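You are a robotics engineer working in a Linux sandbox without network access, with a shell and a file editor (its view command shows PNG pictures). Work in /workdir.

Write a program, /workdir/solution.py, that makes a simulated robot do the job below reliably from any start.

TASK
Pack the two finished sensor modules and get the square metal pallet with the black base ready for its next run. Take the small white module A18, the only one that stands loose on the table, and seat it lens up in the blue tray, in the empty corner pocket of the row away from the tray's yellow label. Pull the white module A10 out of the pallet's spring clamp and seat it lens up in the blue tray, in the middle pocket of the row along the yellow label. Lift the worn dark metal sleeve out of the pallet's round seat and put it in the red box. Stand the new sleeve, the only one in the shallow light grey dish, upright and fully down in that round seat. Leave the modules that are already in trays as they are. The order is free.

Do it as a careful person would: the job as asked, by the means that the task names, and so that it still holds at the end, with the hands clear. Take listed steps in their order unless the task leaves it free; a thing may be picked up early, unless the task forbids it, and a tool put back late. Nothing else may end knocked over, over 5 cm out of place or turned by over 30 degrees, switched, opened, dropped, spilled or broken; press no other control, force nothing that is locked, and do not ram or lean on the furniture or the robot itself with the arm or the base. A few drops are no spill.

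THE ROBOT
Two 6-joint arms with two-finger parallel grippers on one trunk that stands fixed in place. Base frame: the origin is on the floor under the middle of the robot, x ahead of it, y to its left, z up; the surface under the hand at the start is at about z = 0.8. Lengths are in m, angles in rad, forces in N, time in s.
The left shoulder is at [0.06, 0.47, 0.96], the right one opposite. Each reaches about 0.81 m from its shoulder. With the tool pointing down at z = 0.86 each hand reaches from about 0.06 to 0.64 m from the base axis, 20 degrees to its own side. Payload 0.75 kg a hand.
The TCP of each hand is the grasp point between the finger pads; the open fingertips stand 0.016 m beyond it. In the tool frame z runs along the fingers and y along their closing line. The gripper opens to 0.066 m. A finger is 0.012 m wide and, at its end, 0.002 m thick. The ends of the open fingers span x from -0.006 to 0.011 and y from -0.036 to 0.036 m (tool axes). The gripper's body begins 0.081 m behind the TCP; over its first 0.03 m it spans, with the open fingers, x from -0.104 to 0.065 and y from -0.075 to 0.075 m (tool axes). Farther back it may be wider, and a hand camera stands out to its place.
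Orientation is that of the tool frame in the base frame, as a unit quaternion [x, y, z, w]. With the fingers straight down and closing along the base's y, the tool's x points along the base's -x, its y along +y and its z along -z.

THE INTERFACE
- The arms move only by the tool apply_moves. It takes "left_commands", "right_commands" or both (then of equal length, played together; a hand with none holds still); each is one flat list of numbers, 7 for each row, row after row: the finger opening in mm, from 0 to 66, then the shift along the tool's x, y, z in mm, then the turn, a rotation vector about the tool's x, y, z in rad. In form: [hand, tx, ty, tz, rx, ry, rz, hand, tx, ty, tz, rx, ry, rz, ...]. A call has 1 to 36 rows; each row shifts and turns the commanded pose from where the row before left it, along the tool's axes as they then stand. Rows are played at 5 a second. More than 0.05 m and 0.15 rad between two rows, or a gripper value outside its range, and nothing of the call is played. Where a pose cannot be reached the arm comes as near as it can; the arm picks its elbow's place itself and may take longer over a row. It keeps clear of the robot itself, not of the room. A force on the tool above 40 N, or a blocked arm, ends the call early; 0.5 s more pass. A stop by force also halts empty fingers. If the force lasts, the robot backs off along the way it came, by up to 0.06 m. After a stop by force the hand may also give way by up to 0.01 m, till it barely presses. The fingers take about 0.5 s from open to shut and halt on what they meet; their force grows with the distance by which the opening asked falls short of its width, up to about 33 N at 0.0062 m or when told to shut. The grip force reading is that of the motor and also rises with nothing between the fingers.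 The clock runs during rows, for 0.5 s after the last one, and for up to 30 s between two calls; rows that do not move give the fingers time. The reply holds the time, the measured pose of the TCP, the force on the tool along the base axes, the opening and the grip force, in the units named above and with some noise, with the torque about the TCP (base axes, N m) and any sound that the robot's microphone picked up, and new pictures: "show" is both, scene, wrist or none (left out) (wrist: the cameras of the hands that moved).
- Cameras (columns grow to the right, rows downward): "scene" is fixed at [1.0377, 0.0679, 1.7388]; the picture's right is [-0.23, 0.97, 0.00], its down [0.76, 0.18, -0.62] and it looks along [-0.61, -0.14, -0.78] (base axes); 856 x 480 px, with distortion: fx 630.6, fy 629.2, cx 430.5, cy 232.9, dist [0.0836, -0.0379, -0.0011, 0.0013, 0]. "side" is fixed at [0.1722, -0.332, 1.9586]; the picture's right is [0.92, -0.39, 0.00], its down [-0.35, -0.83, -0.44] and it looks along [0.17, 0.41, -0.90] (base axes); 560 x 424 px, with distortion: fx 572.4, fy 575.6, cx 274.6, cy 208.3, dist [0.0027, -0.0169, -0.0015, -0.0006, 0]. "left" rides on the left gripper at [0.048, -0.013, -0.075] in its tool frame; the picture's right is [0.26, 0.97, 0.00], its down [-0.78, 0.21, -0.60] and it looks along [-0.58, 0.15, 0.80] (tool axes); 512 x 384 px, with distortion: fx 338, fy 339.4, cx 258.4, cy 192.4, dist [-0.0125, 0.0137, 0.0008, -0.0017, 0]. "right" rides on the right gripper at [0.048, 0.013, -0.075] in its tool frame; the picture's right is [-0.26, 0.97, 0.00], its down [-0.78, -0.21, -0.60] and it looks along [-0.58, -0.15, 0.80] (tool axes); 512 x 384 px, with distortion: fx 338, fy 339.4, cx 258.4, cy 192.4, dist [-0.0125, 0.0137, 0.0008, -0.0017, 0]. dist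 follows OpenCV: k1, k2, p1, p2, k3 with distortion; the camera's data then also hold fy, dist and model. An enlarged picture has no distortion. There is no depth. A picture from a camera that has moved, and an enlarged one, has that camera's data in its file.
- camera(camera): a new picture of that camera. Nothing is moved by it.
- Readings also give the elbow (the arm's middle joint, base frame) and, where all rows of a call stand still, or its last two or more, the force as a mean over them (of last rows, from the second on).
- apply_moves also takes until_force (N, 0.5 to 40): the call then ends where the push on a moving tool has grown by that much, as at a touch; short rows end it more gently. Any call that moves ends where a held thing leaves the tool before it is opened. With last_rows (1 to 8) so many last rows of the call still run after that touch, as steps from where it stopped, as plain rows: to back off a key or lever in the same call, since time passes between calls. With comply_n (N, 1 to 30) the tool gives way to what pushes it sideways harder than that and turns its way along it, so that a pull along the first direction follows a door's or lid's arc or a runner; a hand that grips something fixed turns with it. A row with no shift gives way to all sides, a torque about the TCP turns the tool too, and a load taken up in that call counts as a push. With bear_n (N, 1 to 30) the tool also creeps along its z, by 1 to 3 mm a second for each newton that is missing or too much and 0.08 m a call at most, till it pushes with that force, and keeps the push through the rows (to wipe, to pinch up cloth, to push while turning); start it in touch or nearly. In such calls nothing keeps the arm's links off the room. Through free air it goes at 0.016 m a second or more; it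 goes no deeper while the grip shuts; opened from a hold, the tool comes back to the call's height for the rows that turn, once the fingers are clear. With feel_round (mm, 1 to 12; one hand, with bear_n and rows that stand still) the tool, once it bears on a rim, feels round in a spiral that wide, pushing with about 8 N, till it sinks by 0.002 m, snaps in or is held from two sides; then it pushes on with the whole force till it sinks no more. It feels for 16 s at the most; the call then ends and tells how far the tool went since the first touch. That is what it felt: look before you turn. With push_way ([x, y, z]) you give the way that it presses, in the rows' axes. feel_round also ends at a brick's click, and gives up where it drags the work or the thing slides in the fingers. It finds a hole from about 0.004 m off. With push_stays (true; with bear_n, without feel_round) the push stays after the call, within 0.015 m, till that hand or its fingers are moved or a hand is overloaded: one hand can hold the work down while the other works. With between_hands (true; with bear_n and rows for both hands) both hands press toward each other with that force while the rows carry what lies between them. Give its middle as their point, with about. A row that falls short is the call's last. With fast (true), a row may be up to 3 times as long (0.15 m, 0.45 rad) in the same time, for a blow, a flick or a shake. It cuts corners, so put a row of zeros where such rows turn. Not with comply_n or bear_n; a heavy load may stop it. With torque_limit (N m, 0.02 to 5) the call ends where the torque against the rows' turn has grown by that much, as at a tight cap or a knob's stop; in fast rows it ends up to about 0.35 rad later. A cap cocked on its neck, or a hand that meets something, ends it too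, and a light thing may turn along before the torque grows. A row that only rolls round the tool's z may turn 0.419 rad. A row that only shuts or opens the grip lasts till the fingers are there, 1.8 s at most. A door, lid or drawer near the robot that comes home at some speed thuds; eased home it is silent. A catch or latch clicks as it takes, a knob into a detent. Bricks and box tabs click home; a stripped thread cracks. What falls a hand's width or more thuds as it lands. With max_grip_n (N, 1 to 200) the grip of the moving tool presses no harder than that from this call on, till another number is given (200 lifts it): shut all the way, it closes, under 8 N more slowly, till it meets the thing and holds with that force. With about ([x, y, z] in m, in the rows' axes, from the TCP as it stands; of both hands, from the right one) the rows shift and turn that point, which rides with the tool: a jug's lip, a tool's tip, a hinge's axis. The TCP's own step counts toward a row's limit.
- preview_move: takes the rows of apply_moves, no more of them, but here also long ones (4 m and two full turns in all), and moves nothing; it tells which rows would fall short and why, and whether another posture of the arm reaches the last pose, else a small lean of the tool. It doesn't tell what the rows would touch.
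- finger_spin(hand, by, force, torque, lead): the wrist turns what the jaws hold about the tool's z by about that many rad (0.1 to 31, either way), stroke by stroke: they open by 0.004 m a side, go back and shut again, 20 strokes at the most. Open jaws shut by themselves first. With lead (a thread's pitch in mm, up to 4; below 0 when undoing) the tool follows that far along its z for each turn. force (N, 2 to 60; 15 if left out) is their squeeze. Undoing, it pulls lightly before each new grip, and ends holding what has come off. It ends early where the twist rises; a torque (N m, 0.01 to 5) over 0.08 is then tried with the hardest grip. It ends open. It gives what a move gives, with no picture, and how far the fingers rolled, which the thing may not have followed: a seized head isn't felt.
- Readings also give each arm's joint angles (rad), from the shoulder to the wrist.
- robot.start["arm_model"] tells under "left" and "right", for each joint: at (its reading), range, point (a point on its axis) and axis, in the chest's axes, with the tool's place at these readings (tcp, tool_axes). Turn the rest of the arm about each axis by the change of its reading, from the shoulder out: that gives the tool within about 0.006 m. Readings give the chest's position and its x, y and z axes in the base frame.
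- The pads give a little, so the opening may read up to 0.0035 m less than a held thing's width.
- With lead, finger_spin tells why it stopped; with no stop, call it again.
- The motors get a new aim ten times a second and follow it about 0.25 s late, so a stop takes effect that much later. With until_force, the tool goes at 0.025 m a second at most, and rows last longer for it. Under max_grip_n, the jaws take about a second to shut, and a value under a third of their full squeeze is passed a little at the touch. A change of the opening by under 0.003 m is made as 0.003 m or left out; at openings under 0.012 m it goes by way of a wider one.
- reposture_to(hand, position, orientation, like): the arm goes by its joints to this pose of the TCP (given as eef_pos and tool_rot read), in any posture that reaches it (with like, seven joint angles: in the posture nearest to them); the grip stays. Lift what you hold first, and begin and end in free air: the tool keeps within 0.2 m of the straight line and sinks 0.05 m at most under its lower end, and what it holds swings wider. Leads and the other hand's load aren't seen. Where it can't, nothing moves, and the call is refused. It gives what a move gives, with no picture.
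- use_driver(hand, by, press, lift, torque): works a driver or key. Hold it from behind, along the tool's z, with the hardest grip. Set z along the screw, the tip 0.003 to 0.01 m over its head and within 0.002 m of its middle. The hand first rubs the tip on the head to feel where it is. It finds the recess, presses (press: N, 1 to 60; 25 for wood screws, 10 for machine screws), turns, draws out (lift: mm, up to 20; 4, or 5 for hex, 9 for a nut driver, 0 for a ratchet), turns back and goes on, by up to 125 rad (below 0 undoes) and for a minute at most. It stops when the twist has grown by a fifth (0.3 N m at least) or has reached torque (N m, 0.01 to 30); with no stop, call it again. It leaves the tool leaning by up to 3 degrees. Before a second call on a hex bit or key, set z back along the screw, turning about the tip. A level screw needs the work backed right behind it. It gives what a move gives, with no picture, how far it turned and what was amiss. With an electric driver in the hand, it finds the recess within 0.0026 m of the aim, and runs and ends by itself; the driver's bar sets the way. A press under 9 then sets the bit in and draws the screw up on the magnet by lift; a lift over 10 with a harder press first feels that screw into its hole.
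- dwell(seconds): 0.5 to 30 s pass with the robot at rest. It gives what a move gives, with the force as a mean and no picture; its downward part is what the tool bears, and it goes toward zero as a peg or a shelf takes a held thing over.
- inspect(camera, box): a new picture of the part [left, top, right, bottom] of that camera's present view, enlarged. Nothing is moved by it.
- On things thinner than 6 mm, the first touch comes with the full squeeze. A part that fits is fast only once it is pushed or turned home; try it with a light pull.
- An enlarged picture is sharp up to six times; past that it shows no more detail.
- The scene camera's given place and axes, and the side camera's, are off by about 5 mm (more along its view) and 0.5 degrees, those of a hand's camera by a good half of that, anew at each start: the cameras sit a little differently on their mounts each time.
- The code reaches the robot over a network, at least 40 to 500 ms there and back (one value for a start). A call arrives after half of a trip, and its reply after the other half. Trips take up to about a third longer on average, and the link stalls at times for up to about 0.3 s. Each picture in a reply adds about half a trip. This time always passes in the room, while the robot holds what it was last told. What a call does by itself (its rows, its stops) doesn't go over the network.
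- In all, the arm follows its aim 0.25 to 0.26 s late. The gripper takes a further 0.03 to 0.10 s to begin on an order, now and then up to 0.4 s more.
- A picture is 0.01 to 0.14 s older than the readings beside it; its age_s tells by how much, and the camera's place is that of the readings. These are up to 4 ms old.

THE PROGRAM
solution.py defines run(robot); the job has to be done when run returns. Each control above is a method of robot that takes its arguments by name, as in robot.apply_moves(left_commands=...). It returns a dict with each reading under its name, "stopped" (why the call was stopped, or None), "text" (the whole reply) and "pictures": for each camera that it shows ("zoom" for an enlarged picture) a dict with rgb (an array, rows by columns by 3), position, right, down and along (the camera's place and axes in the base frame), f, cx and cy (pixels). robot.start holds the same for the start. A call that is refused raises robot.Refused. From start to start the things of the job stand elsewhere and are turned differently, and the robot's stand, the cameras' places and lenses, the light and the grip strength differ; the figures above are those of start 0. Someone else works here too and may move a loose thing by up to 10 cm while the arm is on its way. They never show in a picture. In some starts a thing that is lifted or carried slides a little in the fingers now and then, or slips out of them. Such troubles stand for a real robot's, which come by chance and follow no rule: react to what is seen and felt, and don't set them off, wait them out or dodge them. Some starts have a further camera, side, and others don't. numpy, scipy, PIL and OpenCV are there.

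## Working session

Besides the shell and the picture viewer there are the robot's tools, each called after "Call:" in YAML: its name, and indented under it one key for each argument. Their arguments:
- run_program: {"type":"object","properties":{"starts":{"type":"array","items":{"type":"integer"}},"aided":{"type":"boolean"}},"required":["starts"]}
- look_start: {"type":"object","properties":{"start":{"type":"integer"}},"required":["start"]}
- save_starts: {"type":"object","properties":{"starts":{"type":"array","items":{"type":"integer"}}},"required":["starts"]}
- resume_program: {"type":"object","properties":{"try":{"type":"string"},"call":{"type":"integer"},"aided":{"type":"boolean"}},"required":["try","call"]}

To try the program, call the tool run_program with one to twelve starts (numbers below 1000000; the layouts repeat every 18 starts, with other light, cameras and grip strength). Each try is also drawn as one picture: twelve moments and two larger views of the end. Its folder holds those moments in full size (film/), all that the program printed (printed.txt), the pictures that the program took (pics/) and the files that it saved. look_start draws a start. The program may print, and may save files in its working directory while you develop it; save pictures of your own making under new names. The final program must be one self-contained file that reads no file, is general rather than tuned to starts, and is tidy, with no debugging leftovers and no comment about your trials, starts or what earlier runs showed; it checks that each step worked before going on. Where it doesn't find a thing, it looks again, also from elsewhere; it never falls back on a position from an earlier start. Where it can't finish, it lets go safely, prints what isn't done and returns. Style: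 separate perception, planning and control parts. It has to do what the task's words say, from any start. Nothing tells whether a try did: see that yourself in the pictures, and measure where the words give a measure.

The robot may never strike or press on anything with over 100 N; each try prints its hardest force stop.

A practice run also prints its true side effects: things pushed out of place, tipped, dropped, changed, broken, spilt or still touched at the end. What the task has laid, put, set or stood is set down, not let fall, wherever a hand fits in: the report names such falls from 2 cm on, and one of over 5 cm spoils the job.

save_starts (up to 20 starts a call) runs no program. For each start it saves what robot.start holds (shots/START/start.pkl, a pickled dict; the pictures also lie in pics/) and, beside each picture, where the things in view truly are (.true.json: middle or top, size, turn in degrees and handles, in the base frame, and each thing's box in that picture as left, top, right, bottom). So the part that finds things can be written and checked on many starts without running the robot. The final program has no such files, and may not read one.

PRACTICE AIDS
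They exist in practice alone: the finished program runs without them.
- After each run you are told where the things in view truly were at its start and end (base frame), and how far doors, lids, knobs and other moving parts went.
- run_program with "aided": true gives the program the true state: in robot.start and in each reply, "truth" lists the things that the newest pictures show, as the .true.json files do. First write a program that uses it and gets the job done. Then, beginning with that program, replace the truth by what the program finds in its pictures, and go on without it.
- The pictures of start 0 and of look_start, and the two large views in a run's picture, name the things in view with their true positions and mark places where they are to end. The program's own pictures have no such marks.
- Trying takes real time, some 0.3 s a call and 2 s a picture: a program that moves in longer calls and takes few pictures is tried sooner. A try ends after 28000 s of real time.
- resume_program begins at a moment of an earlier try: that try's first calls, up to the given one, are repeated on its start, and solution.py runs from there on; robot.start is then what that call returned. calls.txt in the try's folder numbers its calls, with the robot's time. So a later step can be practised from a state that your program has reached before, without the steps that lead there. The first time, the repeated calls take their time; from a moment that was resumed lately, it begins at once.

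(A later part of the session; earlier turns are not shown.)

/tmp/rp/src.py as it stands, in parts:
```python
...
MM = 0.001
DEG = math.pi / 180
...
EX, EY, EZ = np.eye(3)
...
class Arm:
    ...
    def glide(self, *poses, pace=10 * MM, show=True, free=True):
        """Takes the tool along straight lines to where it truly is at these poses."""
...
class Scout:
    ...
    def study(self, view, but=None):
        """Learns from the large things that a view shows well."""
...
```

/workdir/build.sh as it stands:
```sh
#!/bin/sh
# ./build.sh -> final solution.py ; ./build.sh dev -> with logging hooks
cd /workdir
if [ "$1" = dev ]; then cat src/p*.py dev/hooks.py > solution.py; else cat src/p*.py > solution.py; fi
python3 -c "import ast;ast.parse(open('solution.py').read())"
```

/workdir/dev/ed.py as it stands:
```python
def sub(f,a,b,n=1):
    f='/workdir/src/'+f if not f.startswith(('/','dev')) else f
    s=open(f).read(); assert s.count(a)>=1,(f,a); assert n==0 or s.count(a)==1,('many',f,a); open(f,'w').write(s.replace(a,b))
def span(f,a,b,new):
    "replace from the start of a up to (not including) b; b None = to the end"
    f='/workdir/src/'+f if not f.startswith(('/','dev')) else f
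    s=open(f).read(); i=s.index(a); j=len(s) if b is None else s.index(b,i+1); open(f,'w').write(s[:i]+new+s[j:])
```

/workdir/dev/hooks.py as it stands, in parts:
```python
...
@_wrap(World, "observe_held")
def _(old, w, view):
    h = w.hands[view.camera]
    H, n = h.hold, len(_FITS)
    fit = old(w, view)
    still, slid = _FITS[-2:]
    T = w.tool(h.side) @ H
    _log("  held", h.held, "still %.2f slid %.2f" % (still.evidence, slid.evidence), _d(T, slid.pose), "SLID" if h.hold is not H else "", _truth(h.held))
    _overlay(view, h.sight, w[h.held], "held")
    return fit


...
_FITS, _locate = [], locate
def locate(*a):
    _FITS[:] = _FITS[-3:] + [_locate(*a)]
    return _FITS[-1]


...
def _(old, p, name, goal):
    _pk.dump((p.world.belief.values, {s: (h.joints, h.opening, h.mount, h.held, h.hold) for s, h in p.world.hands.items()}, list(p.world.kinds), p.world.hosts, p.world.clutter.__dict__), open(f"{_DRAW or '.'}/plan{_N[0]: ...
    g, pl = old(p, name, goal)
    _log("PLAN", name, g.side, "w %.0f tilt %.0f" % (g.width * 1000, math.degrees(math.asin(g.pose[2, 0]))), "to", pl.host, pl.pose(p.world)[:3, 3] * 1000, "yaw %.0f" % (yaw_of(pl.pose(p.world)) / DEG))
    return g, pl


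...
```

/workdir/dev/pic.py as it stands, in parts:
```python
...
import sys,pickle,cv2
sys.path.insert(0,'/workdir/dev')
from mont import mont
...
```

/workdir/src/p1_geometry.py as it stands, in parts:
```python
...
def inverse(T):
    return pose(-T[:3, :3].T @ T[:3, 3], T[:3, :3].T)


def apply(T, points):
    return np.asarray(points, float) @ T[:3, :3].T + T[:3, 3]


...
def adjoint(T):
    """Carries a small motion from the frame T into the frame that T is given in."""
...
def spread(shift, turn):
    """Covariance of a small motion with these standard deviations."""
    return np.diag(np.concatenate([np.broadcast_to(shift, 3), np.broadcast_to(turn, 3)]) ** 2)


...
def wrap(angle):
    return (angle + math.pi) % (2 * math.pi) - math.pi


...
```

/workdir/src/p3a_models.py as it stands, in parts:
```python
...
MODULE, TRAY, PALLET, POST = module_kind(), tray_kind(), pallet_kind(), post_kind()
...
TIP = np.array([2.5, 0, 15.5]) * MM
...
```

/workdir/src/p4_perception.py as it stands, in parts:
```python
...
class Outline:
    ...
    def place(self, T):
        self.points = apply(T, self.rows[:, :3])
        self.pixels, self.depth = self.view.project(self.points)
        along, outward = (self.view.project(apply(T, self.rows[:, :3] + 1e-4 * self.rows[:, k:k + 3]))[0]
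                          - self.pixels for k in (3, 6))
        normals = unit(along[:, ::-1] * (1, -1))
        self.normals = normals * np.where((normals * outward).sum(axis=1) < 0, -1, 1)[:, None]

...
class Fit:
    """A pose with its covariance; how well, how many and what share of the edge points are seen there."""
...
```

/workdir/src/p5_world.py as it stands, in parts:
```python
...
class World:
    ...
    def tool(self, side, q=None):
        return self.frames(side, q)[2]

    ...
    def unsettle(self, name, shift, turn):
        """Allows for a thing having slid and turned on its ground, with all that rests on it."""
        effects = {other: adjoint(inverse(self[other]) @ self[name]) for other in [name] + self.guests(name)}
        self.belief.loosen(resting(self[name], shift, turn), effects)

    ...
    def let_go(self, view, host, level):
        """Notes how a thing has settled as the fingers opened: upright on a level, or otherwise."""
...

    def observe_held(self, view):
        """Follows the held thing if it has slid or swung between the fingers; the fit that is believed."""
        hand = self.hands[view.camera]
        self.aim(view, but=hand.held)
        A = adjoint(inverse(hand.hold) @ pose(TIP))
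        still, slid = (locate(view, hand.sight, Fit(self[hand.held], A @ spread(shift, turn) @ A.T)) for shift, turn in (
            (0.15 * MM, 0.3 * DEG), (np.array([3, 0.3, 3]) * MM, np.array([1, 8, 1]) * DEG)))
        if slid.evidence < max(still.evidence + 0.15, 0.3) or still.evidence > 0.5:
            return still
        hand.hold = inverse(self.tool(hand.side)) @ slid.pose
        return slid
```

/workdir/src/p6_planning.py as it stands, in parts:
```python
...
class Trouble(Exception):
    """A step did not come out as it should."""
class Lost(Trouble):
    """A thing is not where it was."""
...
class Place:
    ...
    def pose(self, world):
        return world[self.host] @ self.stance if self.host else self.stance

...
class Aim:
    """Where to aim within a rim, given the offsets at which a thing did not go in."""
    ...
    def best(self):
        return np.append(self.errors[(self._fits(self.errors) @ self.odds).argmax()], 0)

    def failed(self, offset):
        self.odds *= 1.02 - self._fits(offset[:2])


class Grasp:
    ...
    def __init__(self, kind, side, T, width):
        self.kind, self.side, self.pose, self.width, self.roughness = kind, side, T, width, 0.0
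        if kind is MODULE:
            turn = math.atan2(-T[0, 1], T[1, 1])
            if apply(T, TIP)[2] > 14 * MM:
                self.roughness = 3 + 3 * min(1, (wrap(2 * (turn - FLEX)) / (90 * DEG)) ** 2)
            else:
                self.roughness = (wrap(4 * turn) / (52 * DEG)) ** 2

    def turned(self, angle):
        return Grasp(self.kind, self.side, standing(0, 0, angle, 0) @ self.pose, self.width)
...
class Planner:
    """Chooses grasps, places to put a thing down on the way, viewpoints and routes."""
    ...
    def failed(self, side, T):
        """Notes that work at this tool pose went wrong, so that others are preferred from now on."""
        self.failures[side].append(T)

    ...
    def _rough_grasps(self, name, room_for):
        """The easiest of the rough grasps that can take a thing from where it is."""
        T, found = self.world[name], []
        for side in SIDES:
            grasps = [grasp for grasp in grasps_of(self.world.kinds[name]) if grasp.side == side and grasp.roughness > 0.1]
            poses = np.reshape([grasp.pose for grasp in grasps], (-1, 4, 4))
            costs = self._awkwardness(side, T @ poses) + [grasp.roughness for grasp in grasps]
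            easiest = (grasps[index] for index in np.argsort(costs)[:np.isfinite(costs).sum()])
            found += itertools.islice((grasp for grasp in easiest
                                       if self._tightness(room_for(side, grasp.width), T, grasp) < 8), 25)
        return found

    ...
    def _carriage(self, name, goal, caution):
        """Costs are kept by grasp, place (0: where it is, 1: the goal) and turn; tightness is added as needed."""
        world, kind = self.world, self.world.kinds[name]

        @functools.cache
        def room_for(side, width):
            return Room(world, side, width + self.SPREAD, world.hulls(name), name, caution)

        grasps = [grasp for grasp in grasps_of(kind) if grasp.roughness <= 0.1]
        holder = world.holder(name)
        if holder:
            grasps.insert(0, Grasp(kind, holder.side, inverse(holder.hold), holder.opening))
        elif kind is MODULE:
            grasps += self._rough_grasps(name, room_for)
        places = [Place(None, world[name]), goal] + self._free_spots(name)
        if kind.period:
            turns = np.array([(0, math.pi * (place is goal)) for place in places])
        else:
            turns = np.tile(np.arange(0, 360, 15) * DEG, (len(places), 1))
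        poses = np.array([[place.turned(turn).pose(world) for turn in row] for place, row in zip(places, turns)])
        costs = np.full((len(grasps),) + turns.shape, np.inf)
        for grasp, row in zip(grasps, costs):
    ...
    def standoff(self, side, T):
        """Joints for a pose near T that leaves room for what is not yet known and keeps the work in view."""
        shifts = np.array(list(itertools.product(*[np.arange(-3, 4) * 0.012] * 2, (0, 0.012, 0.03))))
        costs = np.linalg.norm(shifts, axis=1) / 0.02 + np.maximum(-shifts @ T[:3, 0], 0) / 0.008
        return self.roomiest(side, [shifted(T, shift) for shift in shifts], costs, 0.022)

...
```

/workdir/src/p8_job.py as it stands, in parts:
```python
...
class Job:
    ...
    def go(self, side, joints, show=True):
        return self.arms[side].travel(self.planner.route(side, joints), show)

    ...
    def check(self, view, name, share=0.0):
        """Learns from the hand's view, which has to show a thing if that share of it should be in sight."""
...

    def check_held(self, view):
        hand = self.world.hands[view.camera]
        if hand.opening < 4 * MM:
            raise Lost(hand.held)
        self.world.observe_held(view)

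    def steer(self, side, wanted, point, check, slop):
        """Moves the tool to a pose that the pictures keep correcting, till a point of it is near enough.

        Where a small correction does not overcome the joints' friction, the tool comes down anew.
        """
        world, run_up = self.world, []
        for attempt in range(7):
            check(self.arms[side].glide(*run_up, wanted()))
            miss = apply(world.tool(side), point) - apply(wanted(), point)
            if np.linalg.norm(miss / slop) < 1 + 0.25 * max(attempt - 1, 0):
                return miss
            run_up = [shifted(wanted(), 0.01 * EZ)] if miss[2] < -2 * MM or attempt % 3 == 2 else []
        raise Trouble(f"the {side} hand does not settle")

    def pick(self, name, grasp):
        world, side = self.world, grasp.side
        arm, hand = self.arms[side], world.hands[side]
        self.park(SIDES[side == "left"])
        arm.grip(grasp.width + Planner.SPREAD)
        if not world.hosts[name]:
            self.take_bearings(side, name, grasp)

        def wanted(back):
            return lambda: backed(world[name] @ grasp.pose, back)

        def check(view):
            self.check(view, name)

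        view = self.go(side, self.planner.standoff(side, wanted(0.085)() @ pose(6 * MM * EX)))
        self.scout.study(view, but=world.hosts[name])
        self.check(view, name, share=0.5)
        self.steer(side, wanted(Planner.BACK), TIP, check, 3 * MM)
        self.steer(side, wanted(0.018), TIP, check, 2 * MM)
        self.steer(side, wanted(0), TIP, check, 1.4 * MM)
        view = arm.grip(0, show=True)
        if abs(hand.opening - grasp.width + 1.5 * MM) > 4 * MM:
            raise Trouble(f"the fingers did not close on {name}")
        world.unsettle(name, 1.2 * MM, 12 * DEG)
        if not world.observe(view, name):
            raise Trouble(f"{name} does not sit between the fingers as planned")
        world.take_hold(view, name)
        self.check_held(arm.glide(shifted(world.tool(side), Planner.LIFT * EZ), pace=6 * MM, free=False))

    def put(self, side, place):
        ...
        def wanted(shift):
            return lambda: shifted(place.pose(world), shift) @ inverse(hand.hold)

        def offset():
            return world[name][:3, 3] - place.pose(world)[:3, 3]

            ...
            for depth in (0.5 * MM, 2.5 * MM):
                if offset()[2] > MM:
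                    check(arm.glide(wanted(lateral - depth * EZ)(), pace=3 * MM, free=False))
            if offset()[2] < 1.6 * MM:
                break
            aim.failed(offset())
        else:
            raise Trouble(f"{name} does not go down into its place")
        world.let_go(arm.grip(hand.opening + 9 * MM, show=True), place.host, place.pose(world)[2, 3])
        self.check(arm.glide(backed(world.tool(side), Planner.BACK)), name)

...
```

```bash
cd /workdir; python3 - <<'E'
import sys; sys.path.insert(0,'/workdir/dev')
from ed import *
span('p5_world.py','    def observe_held(self, view):',None,'''    def observe_held(self, view, margin):
        """Follows the held thing where the view shows, by this margin, that it has slid or swung in the fingers."""
        hand = self.hands[view.camera]
        self.aim(view, but=hand.held)
        A = adjoint(inverse(hand.hold) @ pose(TIP))

        def fit(shifts, turns):
            covariance = spread(np.multiply(shifts, MM), np.multiply(turns, DEG))
            return locate(view, hand.sight, Fit(self[hand.held], A @ covariance @ A.T))

        still, slid = fit(0.15, 0.3), fit((3, 0.3, 3), (1, 8, 1))
        if max(still.evidence, slid.evidence) < self.CLEAR:
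            slid = fit((6, 0.5, 6), (3, 20, 3))
        if slid.evidence > max(still.evidence + margin, self.CLEAR):
            hand.hold = inverse(self.tool(hand.side)) @ slid.pose
''')
span('p8_job.py','    def check_held(self, view):','    def steer(','''    def check_held(self, view, in_touch=False):
        hand = self.world.hands[view.camera]
        if hand.opening < 4 * MM:
            raise Lost(hand.held)
        self.world.observe_held(view, margin=0.12 if in_touch else 0.035)

''')
sub('p8_job.py','''        if abs(hand.opening - grasp.width + 1.5 * MM) > 4 * MM:
            raise Trouble(f"the fingers did not close on {name}")
        world.unsettle(name, 1.2 * MM, 12 * DEG)
''','''        if not 4 * MM < hand.opening < grasp.width + 2.5 * MM:
            raise Trouble(f"the fingers did not close on {name}")
        world.unsettle(name, *((2 * MM, 25 * DEG) if grasp.rough else (1.2 * MM, 12 * DEG)))
''')
span('p8_job.py','''        def check(view):
            self.check_held(view)
            if place.host:''','        world.let_go(','''        def check(view, in_touch=False):
            self.check_held(view, in_touch)
            if place.host:
                self.check(view, place.host, share=0.3)
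            else:
                self.scout.study(view)

        view = self.go(side, self.planner.standoff(side, wanted((Planner.LIFT + 0.005) * EZ)()))
        self.check_held(view)
        self.scout.study(view, but=place.host)
        check(view)
        aim = Aim(place.leeway, place.pose(world)[:3, 3] - apply(wanted(0 * EZ)(), hand.mount[:3, 3]))
        for _ in range(4):
            lateral = aim.best()
            self.steer(side, wanted((place.rim + 0.012) * EZ), hand.hold[:3, 3], check, 2.5 * MM)
            self.steer(side, wanted(lateral + (place.rim + 0.0025) * EZ), hand.hold[:3, 3],
                       functools.partial(check, in_touch=True), np.array([0.45 * place.leeway] * 2 + [2 * MM]))
            for depth in (0.5 * MM, 2.5 * MM):
                if offset()[2] > MM:
                    check(arm.glide(wanted(lateral - depth * EZ)(), pace=3 * MM, free=False), in_touch=True)
            if offset()[2] < 2.2 * MM:
                break
            aim.failed(offset())
        else:
            raise Trouble(f"{name} does not go down into its place")
''')
sub('p6_planning.py','''                self.roughness = (wrap(4 * turn) / (52 * DEG)) ** 2
''','''                self.roughness = (wrap(4 * turn) / (52 * DEG)) ** 2
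        self.rough = self.roughness > 0.1
''')
sub('p6_planning.py','grasp.side == side and grasp.roughness > 0.1]','grasp.side == side and grasp.rough]')
sub('p6_planning.py','if grasp.roughness <= 0.1]','if not grasp.rough]')
sub('p6_planning.py','''        elif kind is MODULE:
            grasps +=''','''        elif kind is MODULE and not world.hosts[name]:
            grasps +=''')
sub('dev/hooks.py','''def _(old, w, view):
    h = w.hands[view.camera]
    H, n = h.hold, len(_FITS)
    fit = old(w, view)
    still, slid = _FITS[-2:]
''','''def _(old, w, view, margin):
    h = w.hands[view.camera]
    H = h.hold
    _FITS.clear()
    fit = old(w, view, margin)
    still, slid = _FITS[0], _FITS[-1]
''')
sub('dev/hooks.py','''"w %.0f tilt %.0f" % (g.width * 1000, math.degrees(math.asin(g.pose[2, 0])))''','''"w %.0f tilt %.0f r %.1f" % (g.width * 1000, math.degrees(math.asin(g.pose[2, 0])), g.roughness)''')
E
./build.sh dev; python3 -c "import solution"; grep -n "put(" src/p8_job.py
```

```text
160:    def put(self, side, place):
216:                self.put(grasp.side, place)
```

```bash
cd /workdir; python3 - <<'E'
import sys; sys.path.insert(0,'/workdir/dev')
from ed import *
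sub('p6_planning.py','''        elif kind is MODULE and not world.hosts[name]:''','''        elif kind is MODULE and (caution < 1 or not world.hosts[name]):''')
E
./build.sh dev; python3 -c "import solution"
```

```text
(no output)
```

Call:
run_program:
  starts: [27,28,29,30,32,35,36,37,40,41,43,44]
  aided: true

```text
start 27: the program ran to its end; ended at 439 s after 142 calls; force stops 0; side effects: none; picture: runs/015_start27/film.png
truly, at the start (base frame, m): sensor module middle [0.491, 0.049, 0.814], turned -72.0 degrees; blue module tray back right pocket top [0.391, -0.124, 0.805], turned -90.0 degrees; sensor module middle [0.324, 0.126, 0.872], turned -90.0 degrees; blue module tray front middle pocket top [0.337, -0.07, 0.805], turned -90.0 degrees; worn lens sleeve middle [0.375, 0.142, 0.858], turned -90.0 degrees; red reject box middle [0.408, 0.352, 0.817], turned -95.0 degrees; lens sleeve middle [0.549, 0.185, 0.815], turned -90.0 degrees; round pallet seat top [0.375, 0.142, 0.847], turned -90.0 degrees; blue module tray middle [0.364, -0.07, 0.807], turned -90.0 degrees; sensor module middle [0.391, -0.016, 0.819], turned -90.0 degrees; nest jaw middle [0.334, 0.095, 0.852], slid to 0.0004 (shut 0.0, open 0.006); pressure knob middle [0.535, 0.37, 0.866], turned to 0.0 degrees (shut -90.0, open 45.0); air valve lever middle [0.535, 0.471, 0.865], turned to 0.0 degrees (shut 0.0, open 90.0); workpiece pallet middle [0.354, 0.13, 0.835], turned -90.0 degrees; sleeve dish middle [0.549, 0.185, 0.808], turned -86.0 degrees; alcohol dispenser dish middle [0.515, 0.6, 0.863], slid to -0.0 (shut 0.0, open 0.005)
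truly, at the end (base frame, m): sensor module middle [0.392, -0.124, 0.819], turned -90.0 degrees; blue module tray back right pocket top [0.391, -0.124, 0.805], turned -90.0 degrees; sensor module middle [0.338, -0.07, 0.819], turned -89.0 degrees; blue module tray front middle pocket top [0.337, -0.07, 0.805], turned -90.0 degrees; worn lens sleeve middle [0.406, 0.353, 0.815], turned -122.0 degrees; red reject box middle [0.408, 0.352, 0.817], turned -95.0 degrees; lens sleeve middle [0.374, 0.142, 0.858], turned -72.0 degrees; round pallet seat top [0.375, 0.142, 0.847], turned -90.0 degrees; pressure knob middle [0.535, 0.37, 0.866], turned to 0.0 degrees (shut -90.0, open 45.0); trim dial middle [0.5, -0.468, 0.849], turned to 0.0 degrees (shut -90.0, open 90.0); air valve lever middle [0.535, 0.471, 0.865], turned to 0.0 degrees (shut 0.0, open 90.0); workpiece pallet middle [0.354, 0.13, 0.835], turned -90.0 degrees; nest jaw middle [0.334, 0.095, 0.852], slid to -0.0 (shut 0.0, open 0.006); sensor module middle [0.553, -0.377, 0.819], turned -89.0 degrees; sensor module middle [0.552, -0.323, 0.819], turned -89.0 degrees; sensor module middle [0.551, -0.269, 0.819], turned -89.0 degrees
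truly, parts that move: nest jaw slides from 0 (shut) to 6 (open) mm: 0.4 at the start, -0 to 0.6 on the way, -0 at the end; pressure knob turns from -90 (shut) to 45 (open) degrees: 0 at the start, 0 to 0 on the way, 0 at the end; air valve lever turns from 0 (shut) to 90 (open) degrees: 0 at the start, 0 to 0 on the way, 0 at the end; alcohol dispenser dish slides from 0 (shut) to 5 (open) mm: -0 at the start, -0 to -0 on the way, -0 at the end; trim dial turns from -90 (shut) to 90 (open) degrees: 0 at the start, 0 to 0 on the way, 0 at the end
the left hand does not settle

start 28: the program ran to its end; ended at 431 s after 112 calls; force stops 0; side effects: none; picture: runs/015_start28/film.png
truly, at the start (base frame, m): sensor module middle [0.564, 0.072, 0.814], turned 140.0 degrees; blue module tray back right pocket top [0.441, -0.124, 0.805], turned -90.0 degrees; sensor module middle [0.374, 0.126, 0.872], turned -90.0 degrees; blue module tray front middle pocket top [0.387, -0.07, 0.805], turned -90.0 degrees; worn lens sleeve middle [0.425, 0.142, 0.858], turned -90.0 degrees; red reject box middle [0.312, 0.386, 0.817], turned 145.0 degrees; lens sleeve middle [0.599, 0.185, 0.815], turned -90.0 degrees; round pallet seat top [0.425, 0.142, 0.847], turned -90.0 degrees; nest jaw middle [0.384, 0.095, 0.852], slid to 0.0004 (shut 0.0, open 0.006); blue module tray middle [0.414, -0.07, 0.807], turned -90.0 degrees; sensor module middle [0.441, -0.016, 0.819], turned -90.0 degrees; pressure knob middle [0.535, 0.37, 0.866], turned to 0.0 degrees (shut -90.0, open 45.0); workpiece pallet middle [0.404, 0.13, 0.835], turned -90.0 degrees; air valve lever middle [0.535, 0.471, 0.865], turned to 0.0 degrees (shut 0.0, open 90.0); sleeve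 dish middle [0.599, 0.185, 0.808], turned -86.0 degrees; sensor module middle [0.601, -0.269, 0.819], turned -89.0 degrees
truly, at the end (base frame, m): sensor module middle [0.441, -0.124, 0.819], turned -90.0 degrees; blue module tray back right pocket top [0.441, -0.124, 0.805], turned -90.0 degrees; sensor module middle [0.387, -0.07, 0.819], turned -90.0 degrees; blue module tray front middle pocket top [0.387, -0.07, 0.805], turned -90.0 degrees; worn lens sleeve middle [0.309, 0.384, 0.815], turned -62.0 degrees; red reject box middle [0.312, 0.386, 0.817], turned 145.0 degrees; lens sleeve middle [0.424, 0.142, 0.858], turned -105.0 degrees; round pallet seat top [0.425, 0.142, 0.847], turned -90.0 degrees; trim dial middle [0.5, -0.468, 0.849], turned to 0.0 degrees (shut -90.0, open 90.0); pressure knob middle [0.535, 0.37, 0.866], turned to 0.0 degrees (shut -90.0, open 45.0); air valve lever middle [0.535, 0.471, 0.865], turned to 0.0 degrees (shut 0.0, open 90.0); store button middle [0.492, -0.522, 0.843], slid to -0.0 (shut 0.0, open 0.003); test button middle [0.492, -0.555, 0.843], slid to -0.0 (shut 0.0, open 0.003); workpiece pallet middle [0.404, 0.13, 0.835], turned -90.0 degrees; nest jaw middle [0.384, 0.095, 0.852], slid to -0.0 (shut 0.0, open 0.006); return button middle [0.494, -0.652, 0.855], slid to -0.0 (shut 0.0, open 0.003)
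truly, parts that move: nest jaw slides from 0 (shut) to 6 (open) mm: 0.4 at the start, -0 to 0.6 on the way, -0 at the end; pressure knob turns from -90 (shut) to 45 (open) degrees: 0 at the start, 0 to 0 on the way, 0 at the end; air valve lever turns from 0 (shut) to 90 (open) degrees: 0 at the start, 0 to 0 on the way, 0 at the end; trim dial turns from -90 (shut) to 90 (open) degrees: 0 at the start, 0 to 0 on the way, 0 at the end; store button slides from 0 (shut) to 3 (open) mm: -0 at the start, -0 to -0 on the way, -0 at the end; test button slides from 0 (shut) to 3 (open) mm: -0 at the start, -0 to -0 on the way, -0 at the end; return button slides from 0 (shut) to 3 (open) mm: -0 at the start, -0 to -0 on the way, -0 at the end; pallet stopper slides from 0 (shut) to 12 (open) mm: -0 at the start, -0 to -0 on the way, -0 at the end

start 29: the program ran to its end; ended at 585 s after 177 calls; force stops 6, the hardest at 44 N; side effects: sleeve is still touched; picture: runs/015_start29/film.png
truly, at the start (base frame, m): sensor module middle [0.657, -0.156, 0.814], turned -63.0 degrees; blue module tray back right pocket top [0.436, -0.324, 0.805], turned -90.0 degrees; sensor module middle [0.369, -0.074, 0.872], turned -90.0 degrees; blue module tray front middle pocket top [0.382, -0.27, 0.805], turned -90.0 degrees; worn lens sleeve middle [0.42, -0.058, 0.858], turned -90.0 degrees; red reject box middle [0.458, 0.133, 0.817], turned -34.0 degrees; lens sleeve middle [0.594, -0.015, 0.815], turned -90.0 degrees; round pallet seat top [0.42, -0.058, 0.847], turned -90.0 degrees; workpiece pallet middle [0.399, -0.07, 0.835], turned -90.0 degrees; nest jaw middle [0.379, -0.105, 0.852], slid to 0.0004 (shut 0.0, open 0.006); pressure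 knob middle [0.585, 0.17, 0.866], turned to 0.0 degrees (shut -90.0, open 45.0); blue module tray middle [0.409, -0.27, 0.807], turned -90.0 degrees; sensor module middle [0.436, -0.216, 0.819], turned -90.0 degrees; sleeve dish middle [0.594, -0.015, 0.808], turned -86.0 degrees; air valve lever middle [0.585, 0.271, 0.865], turned to 0.0 degrees (shut 0.0, open 90.0); hex key middle [0.699, -0.03, 0.802], turned -78.0 degrees
truly, at the end (base frame, m): sensor module middle [0.437, -0.324, 0.819], turned 90.0 degrees; blue module tray back right pocket top [0.436, -0.324, 0.805], turned -90.0 degrees; sensor module middle [0.382, -0.271, 0.819], turned -89.0 degrees; blue module tray front middle pocket top [0.382, -0.27, 0.805], turned -90.0 degrees; worn lens sleeve middle [0.421, -0.058, 0.858], turned -90.0 degrees; red reject box middle [0.458, 0.133, 0.817], turned -34.0 degrees; lens sleeve middle [0.255, -0.383, 1.093], turned 86.0 degrees; round pallet seat top [0.42, -0.058, 0.847], turned -90.0 degrees; blue module tray middle [0.409, -0.27, 0.807], turned -90.0 degrees; sensor module middle [0.436, -0.216, 0.819], turned -90.0 degrees; alcohol dispenser dish middle [0.565, 0.4, 0.863], slid to -0.0 (shut 0.0, open 0.005); nest jaw middle [0.38, -0.104, 0.852], slid to -0.0 (shut 0.0, open 0.006); alcohol dispenser middle [0.565, 0.4, 0.827], turned -90.0 degrees; air valve lever middle [0.585, 0.271, 0.865], turned to 0.0 degrees (shut 0.0, open 90.0); foam cleaning sponge middle [0.56, 0.48, 0.813]; workpiece pallet middle [0.399, -0.07, 0.835], turned -90.0 degrees
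truly, parts that move: nest jaw slides from 0 (shut) to 6 (open) mm: 0.4 at the start, -0 to 0.6 on the way, -0 at the end; pressure knob turns from -90 (shut) to 45 (open) degrees: 0 at the start, 0 to 0 on the way, 0 at the end; air valve lever turns from 0 (shut) to 90 (open) degrees: 0 at the start, 0 to 0 on the way, 0 at the end; alcohol dispenser dish slides from 0 (shut) to 5 (open) mm: -0 at the start, -0 to -0 on the way, -0 at the end; parts scale tare button slides from 0 (shut) to 2 (open) mm: -0 at the start, -0 to -0 on the way, -0 at the end; pallet stopper slides from 0 (shut) to 12 (open) mm: -0 at the start, -0 to -0 on the way, -0 at the end
worn is not where it was
worn cannot be found
Not done: worn
A18 is not where it was
the right hand does not settle
the right hand does not settle
the right arm did not get there (stopped in row 6 (right hand): the force on the tool passed its limit at 40 N (the readings are from after the stop); the commanded pose is now the measured one)
the right arm did not get there (stopped in row 3 (right hand): the force on the tool passed its limit at 44 N (the readings are from after the stop); the commanded pose is now the measured one)
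the right arm did not get there (stopped in row 4 (right hand): the force on the tool passed its limit at 40 N (the readings are from after the stop); the commanded pose is now the measured one)
the right arm did not get there (stopped in row 3 (right hand): the force on the tool passed its limit at 40 N (the readings are from after the stop); the commanded pose is now the measured one)
the right arm did not get there (stopped in row 3 (right hand): the force on the tool passed its limit at 42 N (the readings are from after the stop); the commanded pose is now the measured one)
the right arm did not get there (stopped in row 4 (right hand): the force on the tool passed its limit at 41 N (the readings are from after the stop); the commanded pose is now the measured one)
Not done: new

start 30: the program ran to its end; ended at 254 s after 79 calls; force stops 0; side effects: none; picture: runs/015_start30/film.png
truly, at the start (base frame, m): sensor module middle [0.411, 0.008, 0.814], turned 11.0 degrees; blue module tray back right pocket top [0.316, -0.124, 0.805], turned -90.0 degrees; sensor module middle [0.249, 0.126, 0.872], turned -90.0 degrees; blue module tray front middle pocket top [0.262, -0.07, 0.805], turned -90.0 degrees; worn lens sleeve middle [0.3, 0.142, 0.858], turned -90.0 degrees; red reject box middle [0.389, 0.359, 0.817], turned 4.0 degrees; lens sleeve middle [0.474, 0.185, 0.815], turned -90.0 degrees; round pallet seat top [0.3, 0.142, 0.847], turned -90.0 degrees; sensor module middle [0.316, -0.016, 0.819], turned -90.0 degrees; blue module tray middle [0.289, -0.07, 0.807], turned -90.0 degrees; nest jaw middle [0.259, 0.095, 0.852], slid to 0.0004 (shut 0.0, open 0.006); workpiece pallet middle [0.279, 0.13, 0.835], turned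 -90.0 degrees; pressure knob middle [0.535, 0.37, 0.866], turned to 0.0 degrees (shut -90.0, open 45.0); sleeve dish middle [0.474, 0.185, 0.808], turned -86.0 degrees; air valve lever middle [0.535, 0.471, 0.865], turned to 0.0 degrees (shut 0.0, open 90.0); sensor module middle [0.476, -0.269, 0.819], turned -89.0 degrees
truly, at the end (base frame, m): sensor module middle [0.315, -0.124, 0.819], turned -90.0 degrees; blue module tray back right pocket top [0.315, -0.123, 0.805], turned -90.0 degrees; sensor module middle [0.262, -0.071, 0.819], turned 90.0 degrees; blue module tray front middle pocket top [0.261, -0.069, 0.805], turned -90.0 degrees; worn lens sleeve middle [0.387, 0.358, 0.815], turned -51.0 degrees; red reject box middle [0.389, 0.359, 0.817], turned 4.0 degrees; lens sleeve middle [0.3, 0.142, 0.858], turned -75.0 degrees; round pallet seat top [0.3, 0.142, 0.847], turned -90.0 degrees; workpiece pallet middle [0.279, 0.13, 0.835], turned -90.0 degrees; pressure knob middle [0.535, 0.37, 0.866], turned to 0.0 degrees (shut -90.0, open 45.0); trim dial middle [0.5, -0.468, 0.849], turned to 0.0 degrees (shut -90.0, open 90.0); sensor module middle [0.478, -0.377, 0.819], turned -89.0 degrees; sensor module middle [0.477, -0.323, 0.819], turned -89.0 degrees; nest jaw middle [0.259, 0.095, 0.852], slid to -0.0 (shut 0.0, open 0.006); air valve lever middle [0.535, 0.471, 0.865], turned to 0.0 degrees (shut 0.0, open 90.0); sensor module middle [0.476, -0.269, 0.819], turned -89.0 degrees
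truly, parts that move: nest jaw slides from 0 (shut) to 6 (open) mm: 0.4 at the start, -0 to 0.6 on the way, -0 at the end; pressure knob turns from -90 (shut) to 45 (open) degrees: 0 at the start, 0 to 0 on the way, 0 at the end; air valve lever turns from 0 (shut) to 90 (open) degrees: 0 at the start, 0 to 0 on the way, 0 at the end; trim dial turns from -90 (shut) to 90 (open) degrees: 0 at the start, 0 to 0 on the way, 0 at the end; alcohol dispenser dish slides from 0 (shut) to 5 (open) mm: -0 at the start, -0 to -0 on the way, -0 at the end

start 32: the program ran to its end; ended at 407 s after 118 calls; force stops 0; side effects: none; picture: runs/015_start32/film.png
truly, at the start (base frame, m): sensor module middle [0.564, 0.03, 0.814], turned 163.0 degrees; blue module tray back right pocket top [0.47, -0.174, 0.805], turned -90.0 degrees; sensor module middle [0.403, 0.076, 0.872], turned -90.0 degrees; blue module tray front middle pocket top [0.416, -0.12, 0.805], turned -90.0 degrees; worn lens sleeve middle [0.454, 0.092, 0.858], turned -90.0 degrees; red reject box middle [0.396, 0.267, 0.817], turned -92.0 degrees; lens sleeve middle [0.628, 0.135, 0.815], turned -90.0 degrees; round pallet seat top [0.454, 0.092, 0.847], turned -90.0 degrees; blue module tray middle [0.443, -0.12, 0.807], turned -90.0 degrees; nest jaw middle [0.413, 0.045, 0.852], slid to 0.0004 (shut 0.0, open 0.006); sensor module middle [0.47, -0.066, 0.819], turned -90.0 degrees; workpiece pallet middle [0.433, 0.08, 0.835], turned -90.0 degrees; pressure knob middle [0.585, 0.32, 0.866], turned to 0.0 degrees (shut -90.0, open 45.0); sensor module middle [0.63, -0.319, 0.819], turned -88.0 degrees; air valve lever middle [0.585, 0.421, 0.865], turned to 0.0 degrees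 (shut 0.0, open 90.0); sensor module middle [0.631, -0.373, 0.819], turned -88.0 degrees
truly, at the end (base frame, m): sensor module middle [0.469, -0.174, 0.819], turned 90.0 degrees; blue module tray back right pocket top [0.47, -0.174, 0.805], turned -90.0 degrees; sensor module middle [0.416, -0.12, 0.819], turned -90.0 degrees; blue module tray front middle pocket top [0.416, -0.12, 0.805], turned -90.0 degrees; worn lens sleeve middle [0.393, 0.266, 0.815], turned -125.0 degrees; red reject box middle [0.396, 0.267, 0.817], turned -92.0 degrees; lens sleeve middle [0.453, 0.092, 0.858], turned -75.0 degrees; round pallet seat top [0.454, 0.092, 0.847], turned -90.0 degrees; air valve lever middle [0.585, 0.421, 0.865], turned to 0.0 degrees (shut 0.0, open 90.0); pressure knob middle [0.585, 0.32, 0.866], turned to 0.0 degrees (shut -90.0, open 45.0); trim dial middle [0.55, -0.518, 0.849], turned to 0.0 degrees (shut -90.0, open 90.0); alcohol dispenser dish middle [0.565, 0.55, 0.863], slid to -0.0 (shut 0.0, open 0.005); blue module tray middle [0.443, -0.12, 0.807], turned -90.0 degrees; workpiece pallet middle [0.433, 0.08, 0.835], turned -90.0 degrees; nest jaw middle [0.413, 0.045, 0.852], slid to -0.0 (shut 0.0, open 0.006); alcohol dispenser middle [0.565, 0.55, 0.827], turned -90.0 degrees
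truly, parts that move: nest jaw slides from 0 (shut) to 6 (open) mm: 0.4 at the start, -0 to 0.6 on the way, -0 at the end; pressure knob turns from -90 (shut) to 45 (open) degrees: 0 at the start, 0 to 0 on the way, 0 at the end; air valve lever turns from 0 (shut) to 90 (open) degrees: 0 at the start, 0 to 0 on the way, 0 at the end; alcohol dispenser dish slides from 0 (shut) to 5 (open) mm: -0 at the start, -0 to -0 on the way, -0 at the end; trim dial turns from -90 (shut) to 90 (open) degrees: 0 at the start, 0 to 0 on the way, 0 at the end

start 35: the program ran to its end; ended at 185 s after 83 calls; force stops 0; side effects: none; picture: runs/015_start35/film.png
truly, at the start (base frame, m): sensor module middle [0.602, -0.24, 0.814], turned -74.0 degrees; blue module tray back right pocket top [0.482, -0.224, 0.805], turned -90.0 degrees; sensor module middle [0.415, 0.026, 0.872], turned -90.0 degrees; blue module tray front middle pocket top [0.428, -0.17, 0.805], turned -90.0 degrees; worn lens sleeve middle [0.466, 0.042, 0.858], turned -90.0 degrees; red reject box middle [0.528, 0.284, 0.817], turned -178.0 degrees; lens sleeve middle [0.64, 0.085, 0.815], turned -90.0 degrees; round pallet seat top [0.466, 0.042, 0.847], turned -90.0 degrees; nest jaw middle [0.425, -0.005, 0.852], slid to 0.0004 (shut 0.0, open 0.006); workpiece pallet middle [0.445, 0.03, 0.835], turned -90.0 degrees; sensor module middle [0.482, -0.116, 0.819], turned -90.0 degrees; return button middle [0.644, -0.752, 0.855], slid to -0.0 (shut 0.0, open 0.003); sleeve dish middle [0.64, 0.085, 0.808], turned -86.0 degrees; feed button middle [0.644, -0.805, 0.855], slid to -0.0 (shut 0.0, open 0.003); test button middle [0.642, -0.655, 0.843], slid to -0.0 (shut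 0.0, open 0.003); blue module tray middle [0.455, -0.17, 0.807], turned -90.0 degrees
truly, at the end (base frame, m): sensor module middle [0.602, -0.24, 0.814], turned -74.0 degrees; blue module tray back right pocket top [0.482, -0.224, 0.805], turned -90.0 degrees; sensor module middle [0.428, -0.171, 0.819], turned -90.0 degrees; blue module tray front middle pocket top [0.428, -0.17, 0.805], turned -90.0 degrees; worn lens sleeve middle [0.523, 0.284, 0.815], turned -72.0 degrees; red reject box middle [0.528, 0.284, 0.817], turned -178.0 degrees; lens sleeve middle [0.64, 0.085, 0.815], turned -90.0 degrees; round pallet seat top [0.466, 0.042, 0.847], turned -90.0 degrees; blue module tray middle [0.455, -0.17, 0.807], turned -90.0 degrees; sensor module middle [0.482, -0.116, 0.819], turned -90.0 degrees; nest jaw middle [0.425, -0.005, 0.852], slid to -0.0 (shut 0.0, open 0.006); workpiece pallet middle [0.445, 0.03, 0.835], turned -90.0 degrees; sensor module middle [0.642, -0.369, 0.819], turned -89.0 degrees; sensor module middle [0.643, -0.423, 0.819], turned -89.0 degrees; sleeve dish middle [0.64, 0.085, 0.808], turned -86.0 degrees; sensor module middle [0.696, -0.367, 0.819], turned -89.0 degrees
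truly, parts that move: nest jaw slides from 0 (shut) to 6 (open) mm: 0.4 at the start, -0 to 0.5 on the way, -0 at the end; return button slides from 0 (shut) to 3 (open) mm: -0 at the start, -0 to -0 on the way, -0 at the end; feed button slides from 0 (shut) to 3 (open) mm: -0 at the start, -0 to -0 on the way, -0 at the end; test button slides from 0 (shut) to 3 (open) mm: -0 at the start, -0 to -0 on the way, -0 at the end; store button slides from 0 (shut) to 3 (open) mm: -0 at the start, -0 to -0 on the way, -0 at the end; emergency stop button slides from 0 (shut) to 7 (open) mm: 0 at the start, 0 to 0 on the way, 0 at the end; trim dial turns from -90 (shut) to 90 (open) degrees: 0 at the start, 0 to 0 on the way, 0 at the end; nest switch turns from 0 (shut) to 90 (open) degrees: 0 at the start, 0 to 0 on the way, 0 at the end
^^^^^^^^^
  File "solution.py", line 2105, in <lambda>
    setattr(cls, name, lambda *a, **k: f(old, *a, **k))
                                       ~^^^^^^^^^^^^^^
  File "solution.py", line 2216, in _
    g, pl = old(p, name, goal)
            ~~~^^^^^^^^^^^^^^^
  File "solution.py", line 1440, in carriage
    plan = self._carriage(name, goal, 1.0) or self._carriage(name, goal, 0.3)
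           ~~~~~~~~~~~~~~^^^^^^^^^^^^^^^^^
  File "solution.py", line 1447, in _carriage
    world, kind = self.world, self.world.kinds[name]
                              ~~~~~~~~~~~~~~~~^^^^^^
KeyError: 'A18'

start 36: the program ran to its end; ended at 348 s after 103 calls; force stops 0; side effects: none; picture: runs/015_start36/film.png
truly, at the start (base frame, m): sensor module middle [0.564, -0.031, 0.814], turned 37.0 degrees; blue module tray back right pocket top [0.448, -0.124, 0.805], turned -90.0 degrees; sensor module middle [0.381, 0.126, 0.872], turned -90.0 degrees; blue module tray front middle pocket top [0.394, -0.07, 0.805], turned -90.0 degrees; worn lens sleeve middle [0.432, 0.142, 0.858], turned -90.0 degrees; red reject box middle [0.408, 0.353, 0.817], turned -44.0 degrees; lens sleeve middle [0.606, 0.185, 0.815], turned -90.0 degrees; round pallet seat top [0.432, 0.142, 0.847], turned -90.0 degrees; nest jaw middle [0.391, 0.095, 0.852], slid to 0.0004 (shut 0.0, open 0.006); blue module tray middle [0.421, -0.07, 0.807], turned -90.0 degrees; sensor module middle [0.448, -0.016, 0.819], turned -90.0 degrees; workpiece pallet middle [0.411, 0.13, 0.835], turned -90.0 degrees; sensor module middle [0.608, -0.269, 0.819], turned -89.0 degrees; sleeve dish middle [0.606, 0.185, 0.808], turned -86.0 degrees; pressure knob middle [0.585, 0.37, 0.866], turned to 0.0 degrees (shut -90.0, open 45.0); sensor module middle [0.609, -0.323, 0.819], turned -89.0 degrees
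truly, at the end (base frame, m): sensor module middle [0.449, -0.124, 0.819], turned 89.0 degrees; blue module tray back right pocket top [0.448, -0.124, 0.805], turned -90.0 degrees; sensor module middle [0.395, -0.071, 0.819], turned -90.0 degrees; blue module tray front middle pocket top [0.394, -0.07, 0.805], turned -90.0 degrees; worn lens sleeve middle [0.404, 0.352, 0.815], turned -73.0 degrees; red reject box middle [0.408, 0.353, 0.817], turned -44.0 degrees; lens sleeve middle [0.431, 0.141, 0.858], turned -89.0 degrees; round pallet seat top [0.432, 0.142, 0.847], turned -90.0 degrees; workpiece pallet middle [0.411, 0.13, 0.835], turned -90.0 degrees; trim dial middle [0.55, -0.468, 0.849], turned to 0.0 degrees (shut -90.0, open 90.0); nest jaw middle [0.391, 0.095, 0.852], slid to -0.0 (shut 0.0, open 0.006); pressure knob middle [0.585, 0.37, 0.866], turned to 0.0 degrees (shut -90.0, open 45.0); store button middle [0.542, -0.522, 0.843], slid to -0.0 (shut 0.0, open 0.003); air valve lever middle [0.585, 0.471, 0.865], turned to 0.0 degrees (shut 0.0, open 90.0)
truly, parts that move: nest jaw slides from 0 (shut) to 6 (open) mm: 0.4 at the start, -0 to 0.6 on the way, -0 at the end; pressure knob turns from -90 (shut) to 45 (open) degrees: 0 at the start, 0 to 0 on the way, 0 at the end; air valve lever turns from 0 (shut) to 90 (open) degrees: 0 at the start, 0 to 0 on the way, 0 at the end; trim dial turns from -90 (shut) to 90 (open) degrees: 0 at the start, 0 to 0 on the way, 0 at the end; store button slides from 0 (shut) to 3 (open) mm: -0 at the start, -0 to -0 on the way, -0 at the end; test button slides from 0 (shut) to 3 (open) mm: -0 at the start, -0 to -0 on the way, -0 at the end; alcohol dispenser dish slides from 0 (shut) to 5 (open)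 mm: -0 at the start, -0 to -0 on the way, -0 at the end

start 37: the program ran to its end; ended at 284 s after 82 calls; force stops 0; side effects: none; picture: runs/015_start37/film.png
truly, at the start (base frame, m): sensor module middle [0.602, 0.039, 0.814], turned -76.0 degrees; blue module tray back right pocket top [0.362, -0.124, 0.805], turned -90.0 degrees; sensor module middle [0.295, 0.126, 0.872], turned -90.0 degrees; blue module tray front middle pocket top [0.308, -0.07, 0.805], turned -90.0 degrees; worn lens sleeve middle [0.346, 0.142, 0.858], turned -90.0 degrees; red reject box middle [0.323, 0.372, 0.817], turned -167.0 degrees; lens sleeve middle [0.52, 0.185, 0.815], turned -90.0 degrees; round pallet seat top [0.346, 0.142, 0.847], turned -90.0 degrees; return button middle [0.544, -0.652, 0.855], slid to -0.0 (shut 0.0, open 0.003); feed button middle [0.544, -0.705, 0.855], slid to -0.0 (shut 0.0, open 0.003); test button middle [0.542, -0.555, 0.843], slid to -0.0 (shut 0.0, open 0.003); workpiece pallet middle [0.325, 0.13, 0.835], turned -90.0 degrees; emergency stop button middle [0.56, -0.772, 0.881], slid to 0.0 (shut 0.0, open 0.007); store button middle [0.542, -0.522, 0.843], slid to -0.0 (shut 0.0, open 0.003); nest switch middle [0.595, -0.65, 0.861], turned to 0.0 degrees (shut 0.0, open 90.0); pressure knob middle [0.585, 0.37, 0.866], turned to 0.0 degrees (shut -90.0, open 45.0)
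truly, at the end (base frame, m): sensor module middle [0.361, -0.123, 0.819], turned -91.0 degrees; blue module tray back right pocket top [0.362, -0.124, 0.805], turned -90.0 degrees; sensor module middle [0.308, -0.07, 0.819], turned 90.0 degrees; blue module tray front middle pocket top [0.308, -0.07, 0.805], turned -90.0 degrees; worn lens sleeve middle [0.319, 0.372, 0.815], turned -40.0 degrees; red reject box middle [0.323, 0.372, 0.817], turned -167.0 degrees; lens sleeve middle [0.346, 0.141, 0.858], turned -91.0 degrees; round pallet seat top [0.346, 0.142, 0.847], turned -90.0 degrees; workpiece pallet middle [0.325, 0.13, 0.835], turned -90.0 degrees; nest jaw middle [0.305, 0.095, 0.852], slid to -0.0 (shut 0.0, open 0.006); sensor module middle [0.524, -0.377, 0.819], turned -89.0 degrees; sensor module middle [0.523, -0.323, 0.819], turned -89.0 degrees; trim dial middle [0.55, -0.468, 0.849], turned to 0.0 degrees (shut -90.0, open 90.0); pressure knob middle [0.585, 0.37, 0.866], turned to 0.0 degrees (shut -90.0, open 45.0); sensor module middle [0.522, -0.269, 0.819], turned -89.0 degrees; store button middle [0.542, -0.522, 0.843], slid to -0.0 (shut 0.0, open 0.003)
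truly, parts that move: return button slides from 0 (shut) to 3 (open) mm: -0 at the start, -0 to -0 on the way, -0 at the end; feed button slides from 0 (shut) to 3 (open) mm: -0 at the start, -0 to -0 on the way, -0 at the end; test button slides from 0 (shut) to 3 (open) mm: -0 at the start, -0 to -0 on the way, -0 at the end; emergency stop button slides from 0 (shut) to 7 (open) mm: 0 at the start, 0 to 0 on the way, 0 at the end; store button slides from 0 (shut) to 3 (open) mm: -0 at the start, -0 to -0 on the way, -0 at the end; nest switch turns from 0 (shut) to 90 (open) degrees: 0 at the start, 0 to 0 on the way, 0 at the end; pressure knob turns from -90 (shut) to 45 (open) degrees: 0 at the start, 0 to 0 on the way, 0 at the end; trim dial turns from -90 (shut) to 90 (open) degrees: 0 at the start, 0 to 0 on the way, 0 at the end
A18 is not where it was

start 40: the program ran to its end; ended at 286 s after 84 calls; force stops 0; side effects: none; picture: runs/015_start40/film.png
truly, at the start (base frame, m): sensor module middle [0.45, 0.037, 0.814], turned -74.0 degrees; blue module tray back right pocket top [0.363, -0.124, 0.805], turned -90.0 degrees; sensor module middle [0.296, 0.126, 0.872], turned -90.0 degrees; blue module tray front middle pocket top [0.309, -0.07, 0.805], turned -90.0 degrees; worn lens sleeve middle [0.347, 0.142, 0.858], turned -90.0 degrees; red reject box middle [0.334, 0.365, 0.817], turned -112.0 degrees; lens sleeve middle [0.521, 0.185, 0.815], turned -90.0 degrees; round pallet seat top [0.347, 0.142, 0.847], turned -90.0 degrees; sensor module middle [0.363, -0.016, 0.819], turned -90.0 degrees; nest jaw middle [0.306, 0.095, 0.852], slid to 0.0004 (shut 0.0, open 0.006); blue module tray middle [0.336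, -0.07, 0.807], turned -90.0 degrees; workpiece pallet middle [0.326, 0.13, 0.835], turned -90.0 degrees; sleeve dish middle [0.521, 0.185, 0.808], turned -86.0 degrees; sensor module middle [0.523, -0.269, 0.819], turned -89.0 degrees; hex key middle [0.626, 0.17, 0.802], turned -78.0 degrees; sensor module middle [0.577, -0.267, 0.819], turned -89.0 degrees
truly, at the end (base frame, m): sensor module middle [0.36, -0.124, 0.819], turned -90.0 degrees; blue module tray back right pocket top [0.359, -0.125, 0.805], turned -91.0 degrees; sensor module middle [0.304, -0.071, 0.819], turned -91.0 degrees; blue module tray front middle pocket top [0.306, -0.07, 0.805], turned -91.0 degrees; worn lens sleeve middle [0.331, 0.364, 0.815], turned -3.0 degrees; red reject box middle [0.334, 0.365, 0.817], turned -112.0 degrees; lens sleeve middle [0.347, 0.141, 0.858], turned -88.0 degrees; round pallet seat top [0.347, 0.142, 0.847], turned -90.0 degrees; workpiece pallet middle [0.326, 0.13, 0.835], turned -90.0 degrees; nest jaw middle [0.306, 0.095, 0.852], slid to -0.0 (shut 0.0, open 0.006); sensor module middle [0.525, -0.377, 0.819], turned -89.0 degrees; trim dial middle [0.55, -0.468, 0.849], turned to 0.0 degrees (shut -90.0, open 90.0); sensor module middle [0.524, -0.323, 0.819], turned -89.0 degrees; pressure knob middle [0.585, 0.37, 0.866], turned to 0.0 degrees (shut -90.0, open 45.0); sensor module middle [0.523, -0.269, 0.819], turned -89.0 degrees; store button middle [0.542, -0.522, 0.843], slid to -0.0 (shut 0.0, open 0.003)
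truly, parts that move: nest jaw slides from 0 (shut) to 6 (open) mm: 0.4 at the start, -0 to 0.6 on the way, -0 at the end; pressure knob turns from -90 (shut) to 45 (open) degrees: 0 at the start, 0 to 0 on the way, 0 at the end; air valve lever turns from 0 (shut) to 90 (open) degrees: 0 at the start, 0 to 0 on the way, 0 at the end; store button slides from 0 (shut) to 3 (open) mm: -0 at the start, -0 to -0 on the way, -0 at the end; trim dial turns from -90 (shut) to 90 (open) degrees: 0 at the start, 0 to 0 on the way, 0 at the end; alcohol dispenser dish slides from 0 (shut) to 5 (open) mm: -0 at the start, -0 to -0 on the way, -0 at the end

start 41: the program ran to its end; ended at 450 s after 138 calls; force stops 0; side effects: none; picture: runs/015_start41/film.png
truly, at the start (base frame, m): sensor module middle [0.575, 0.077, 0.814], turned 3.0 degrees; blue module tray back right pocket top [0.425, -0.124, 0.805], turned -90.0 degrees; sensor module middle [0.358, 0.126, 0.872], turned -90.0 degrees; blue module tray front middle pocket top [0.371, -0.07, 0.805], turned -90.0 degrees; worn lens sleeve middle [0.409, 0.142, 0.858], turned -90.0 degrees; red reject box middle [0.312, 0.339, 0.817], turned -100.0 degrees; lens sleeve middle [0.583, 0.185, 0.815], turned -90.0 degrees; round pallet seat top [0.409, 0.142, 0.847], turned -90.0 degrees; pressure knob middle [0.535, 0.37, 0.866], turned to 0.0 degrees (shut -90.0, open 45.0); blue module tray middle [0.398, -0.07, 0.807], turned -90.0 degrees; sensor module middle [0.425, -0.016, 0.819], turned -90.0 degrees; nest jaw middle [0.368, 0.095, 0.852], slid to 0.0004 (shut 0.0, open 0.006); workpiece pallet middle [0.388, 0.13, 0.835], turned -90.0 degrees; air valve lever middle [0.535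, 0.471, 0.865], turned to 0.0 degrees (shut 0.0, open 90.0); sleeve dish middle [0.583, 0.185, 0.808], turned -86.0 degrees; hex key middle [0.688, 0.17, 0.802], turned -78.0 degrees
truly, at the end (base frame, m): sensor module middle [0.425, -0.123, 0.819], turned 90.0 degrees; blue module tray back right pocket top [0.425, -0.124, 0.805], turned -90.0 degrees; sensor module middle [0.371, -0.069, 0.819], turned -90.0 degrees; blue module tray front middle pocket top [0.371, -0.07, 0.805], turned -90.0 degrees; worn lens sleeve middle [0.309, 0.338, 0.815], turned -120.0 degrees; red reject box middle [0.312, 0.339, 0.817], turned -100.0 degrees; lens sleeve middle [0.408, 0.142, 0.858], turned -76.0 degrees; round pallet seat top [0.409, 0.142, 0.847], turned -90.0 degrees; pressure knob middle [0.535, 0.37, 0.866], turned to 0.0 degrees (shut -90.0, open 45.0); trim dial middle [0.5, -0.468, 0.849], turned to 0.0 degrees (shut -90.0, open 90.0); air valve lever middle [0.535, 0.471, 0.865], turned to 0.0 degrees (shut 0.0, open 90.0); store button middle [0.492, -0.522, 0.843], slid to -0.0 (shut 0.0, open 0.003); workpiece pallet middle [0.388, 0.13, 0.835], turned -90.0 degrees; nest jaw middle [0.368, 0.095, 0.852], slid to -0.0 (shut 0.0, open 0.006); test button middle [0.492, -0.555, 0.843], slid to -0.0 (shut 0.0, open 0.003); sensor module middle [0.587, -0.377, 0.819], turned -88.0 degrees
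truly, parts that move: pressure knob turns from -90 (shut) to 45 (open) degrees: 0 at the start, 0 to 0 on the way, 0 at the end; nest jaw slides from 0 (shut) to 6 (open) mm: 0.4 at the start, -0 to 0.6 on the way, -0 at the end; air valve lever turns from 0 (shut) to 90 (open) degrees: 0 at the start, 0 to 0 on the way, 0 at the end; trim dial turns from -90 (shut) to 90 (open) degrees: 0 at the start, 0 to 0 on the way, 0 at the end; store button slides from 0 (shut) to 3 (open) mm: -0 at the start, -0 to -0 on the way, -0 at the end; test button slides from 0 (shut) to 3 (open) mm: -0 at the start, -0 to -0 on the way, -0 at the end; return button slides from 0 (shut) to 3 (open) mm: -0 at the start, -0 to -0 on the way, -0 at the end; right spares door turns from 0 (shut) to 110 (open) degrees: 0 at the start, 0 to 0 on the way, 0 at the end
A10 is not where it was

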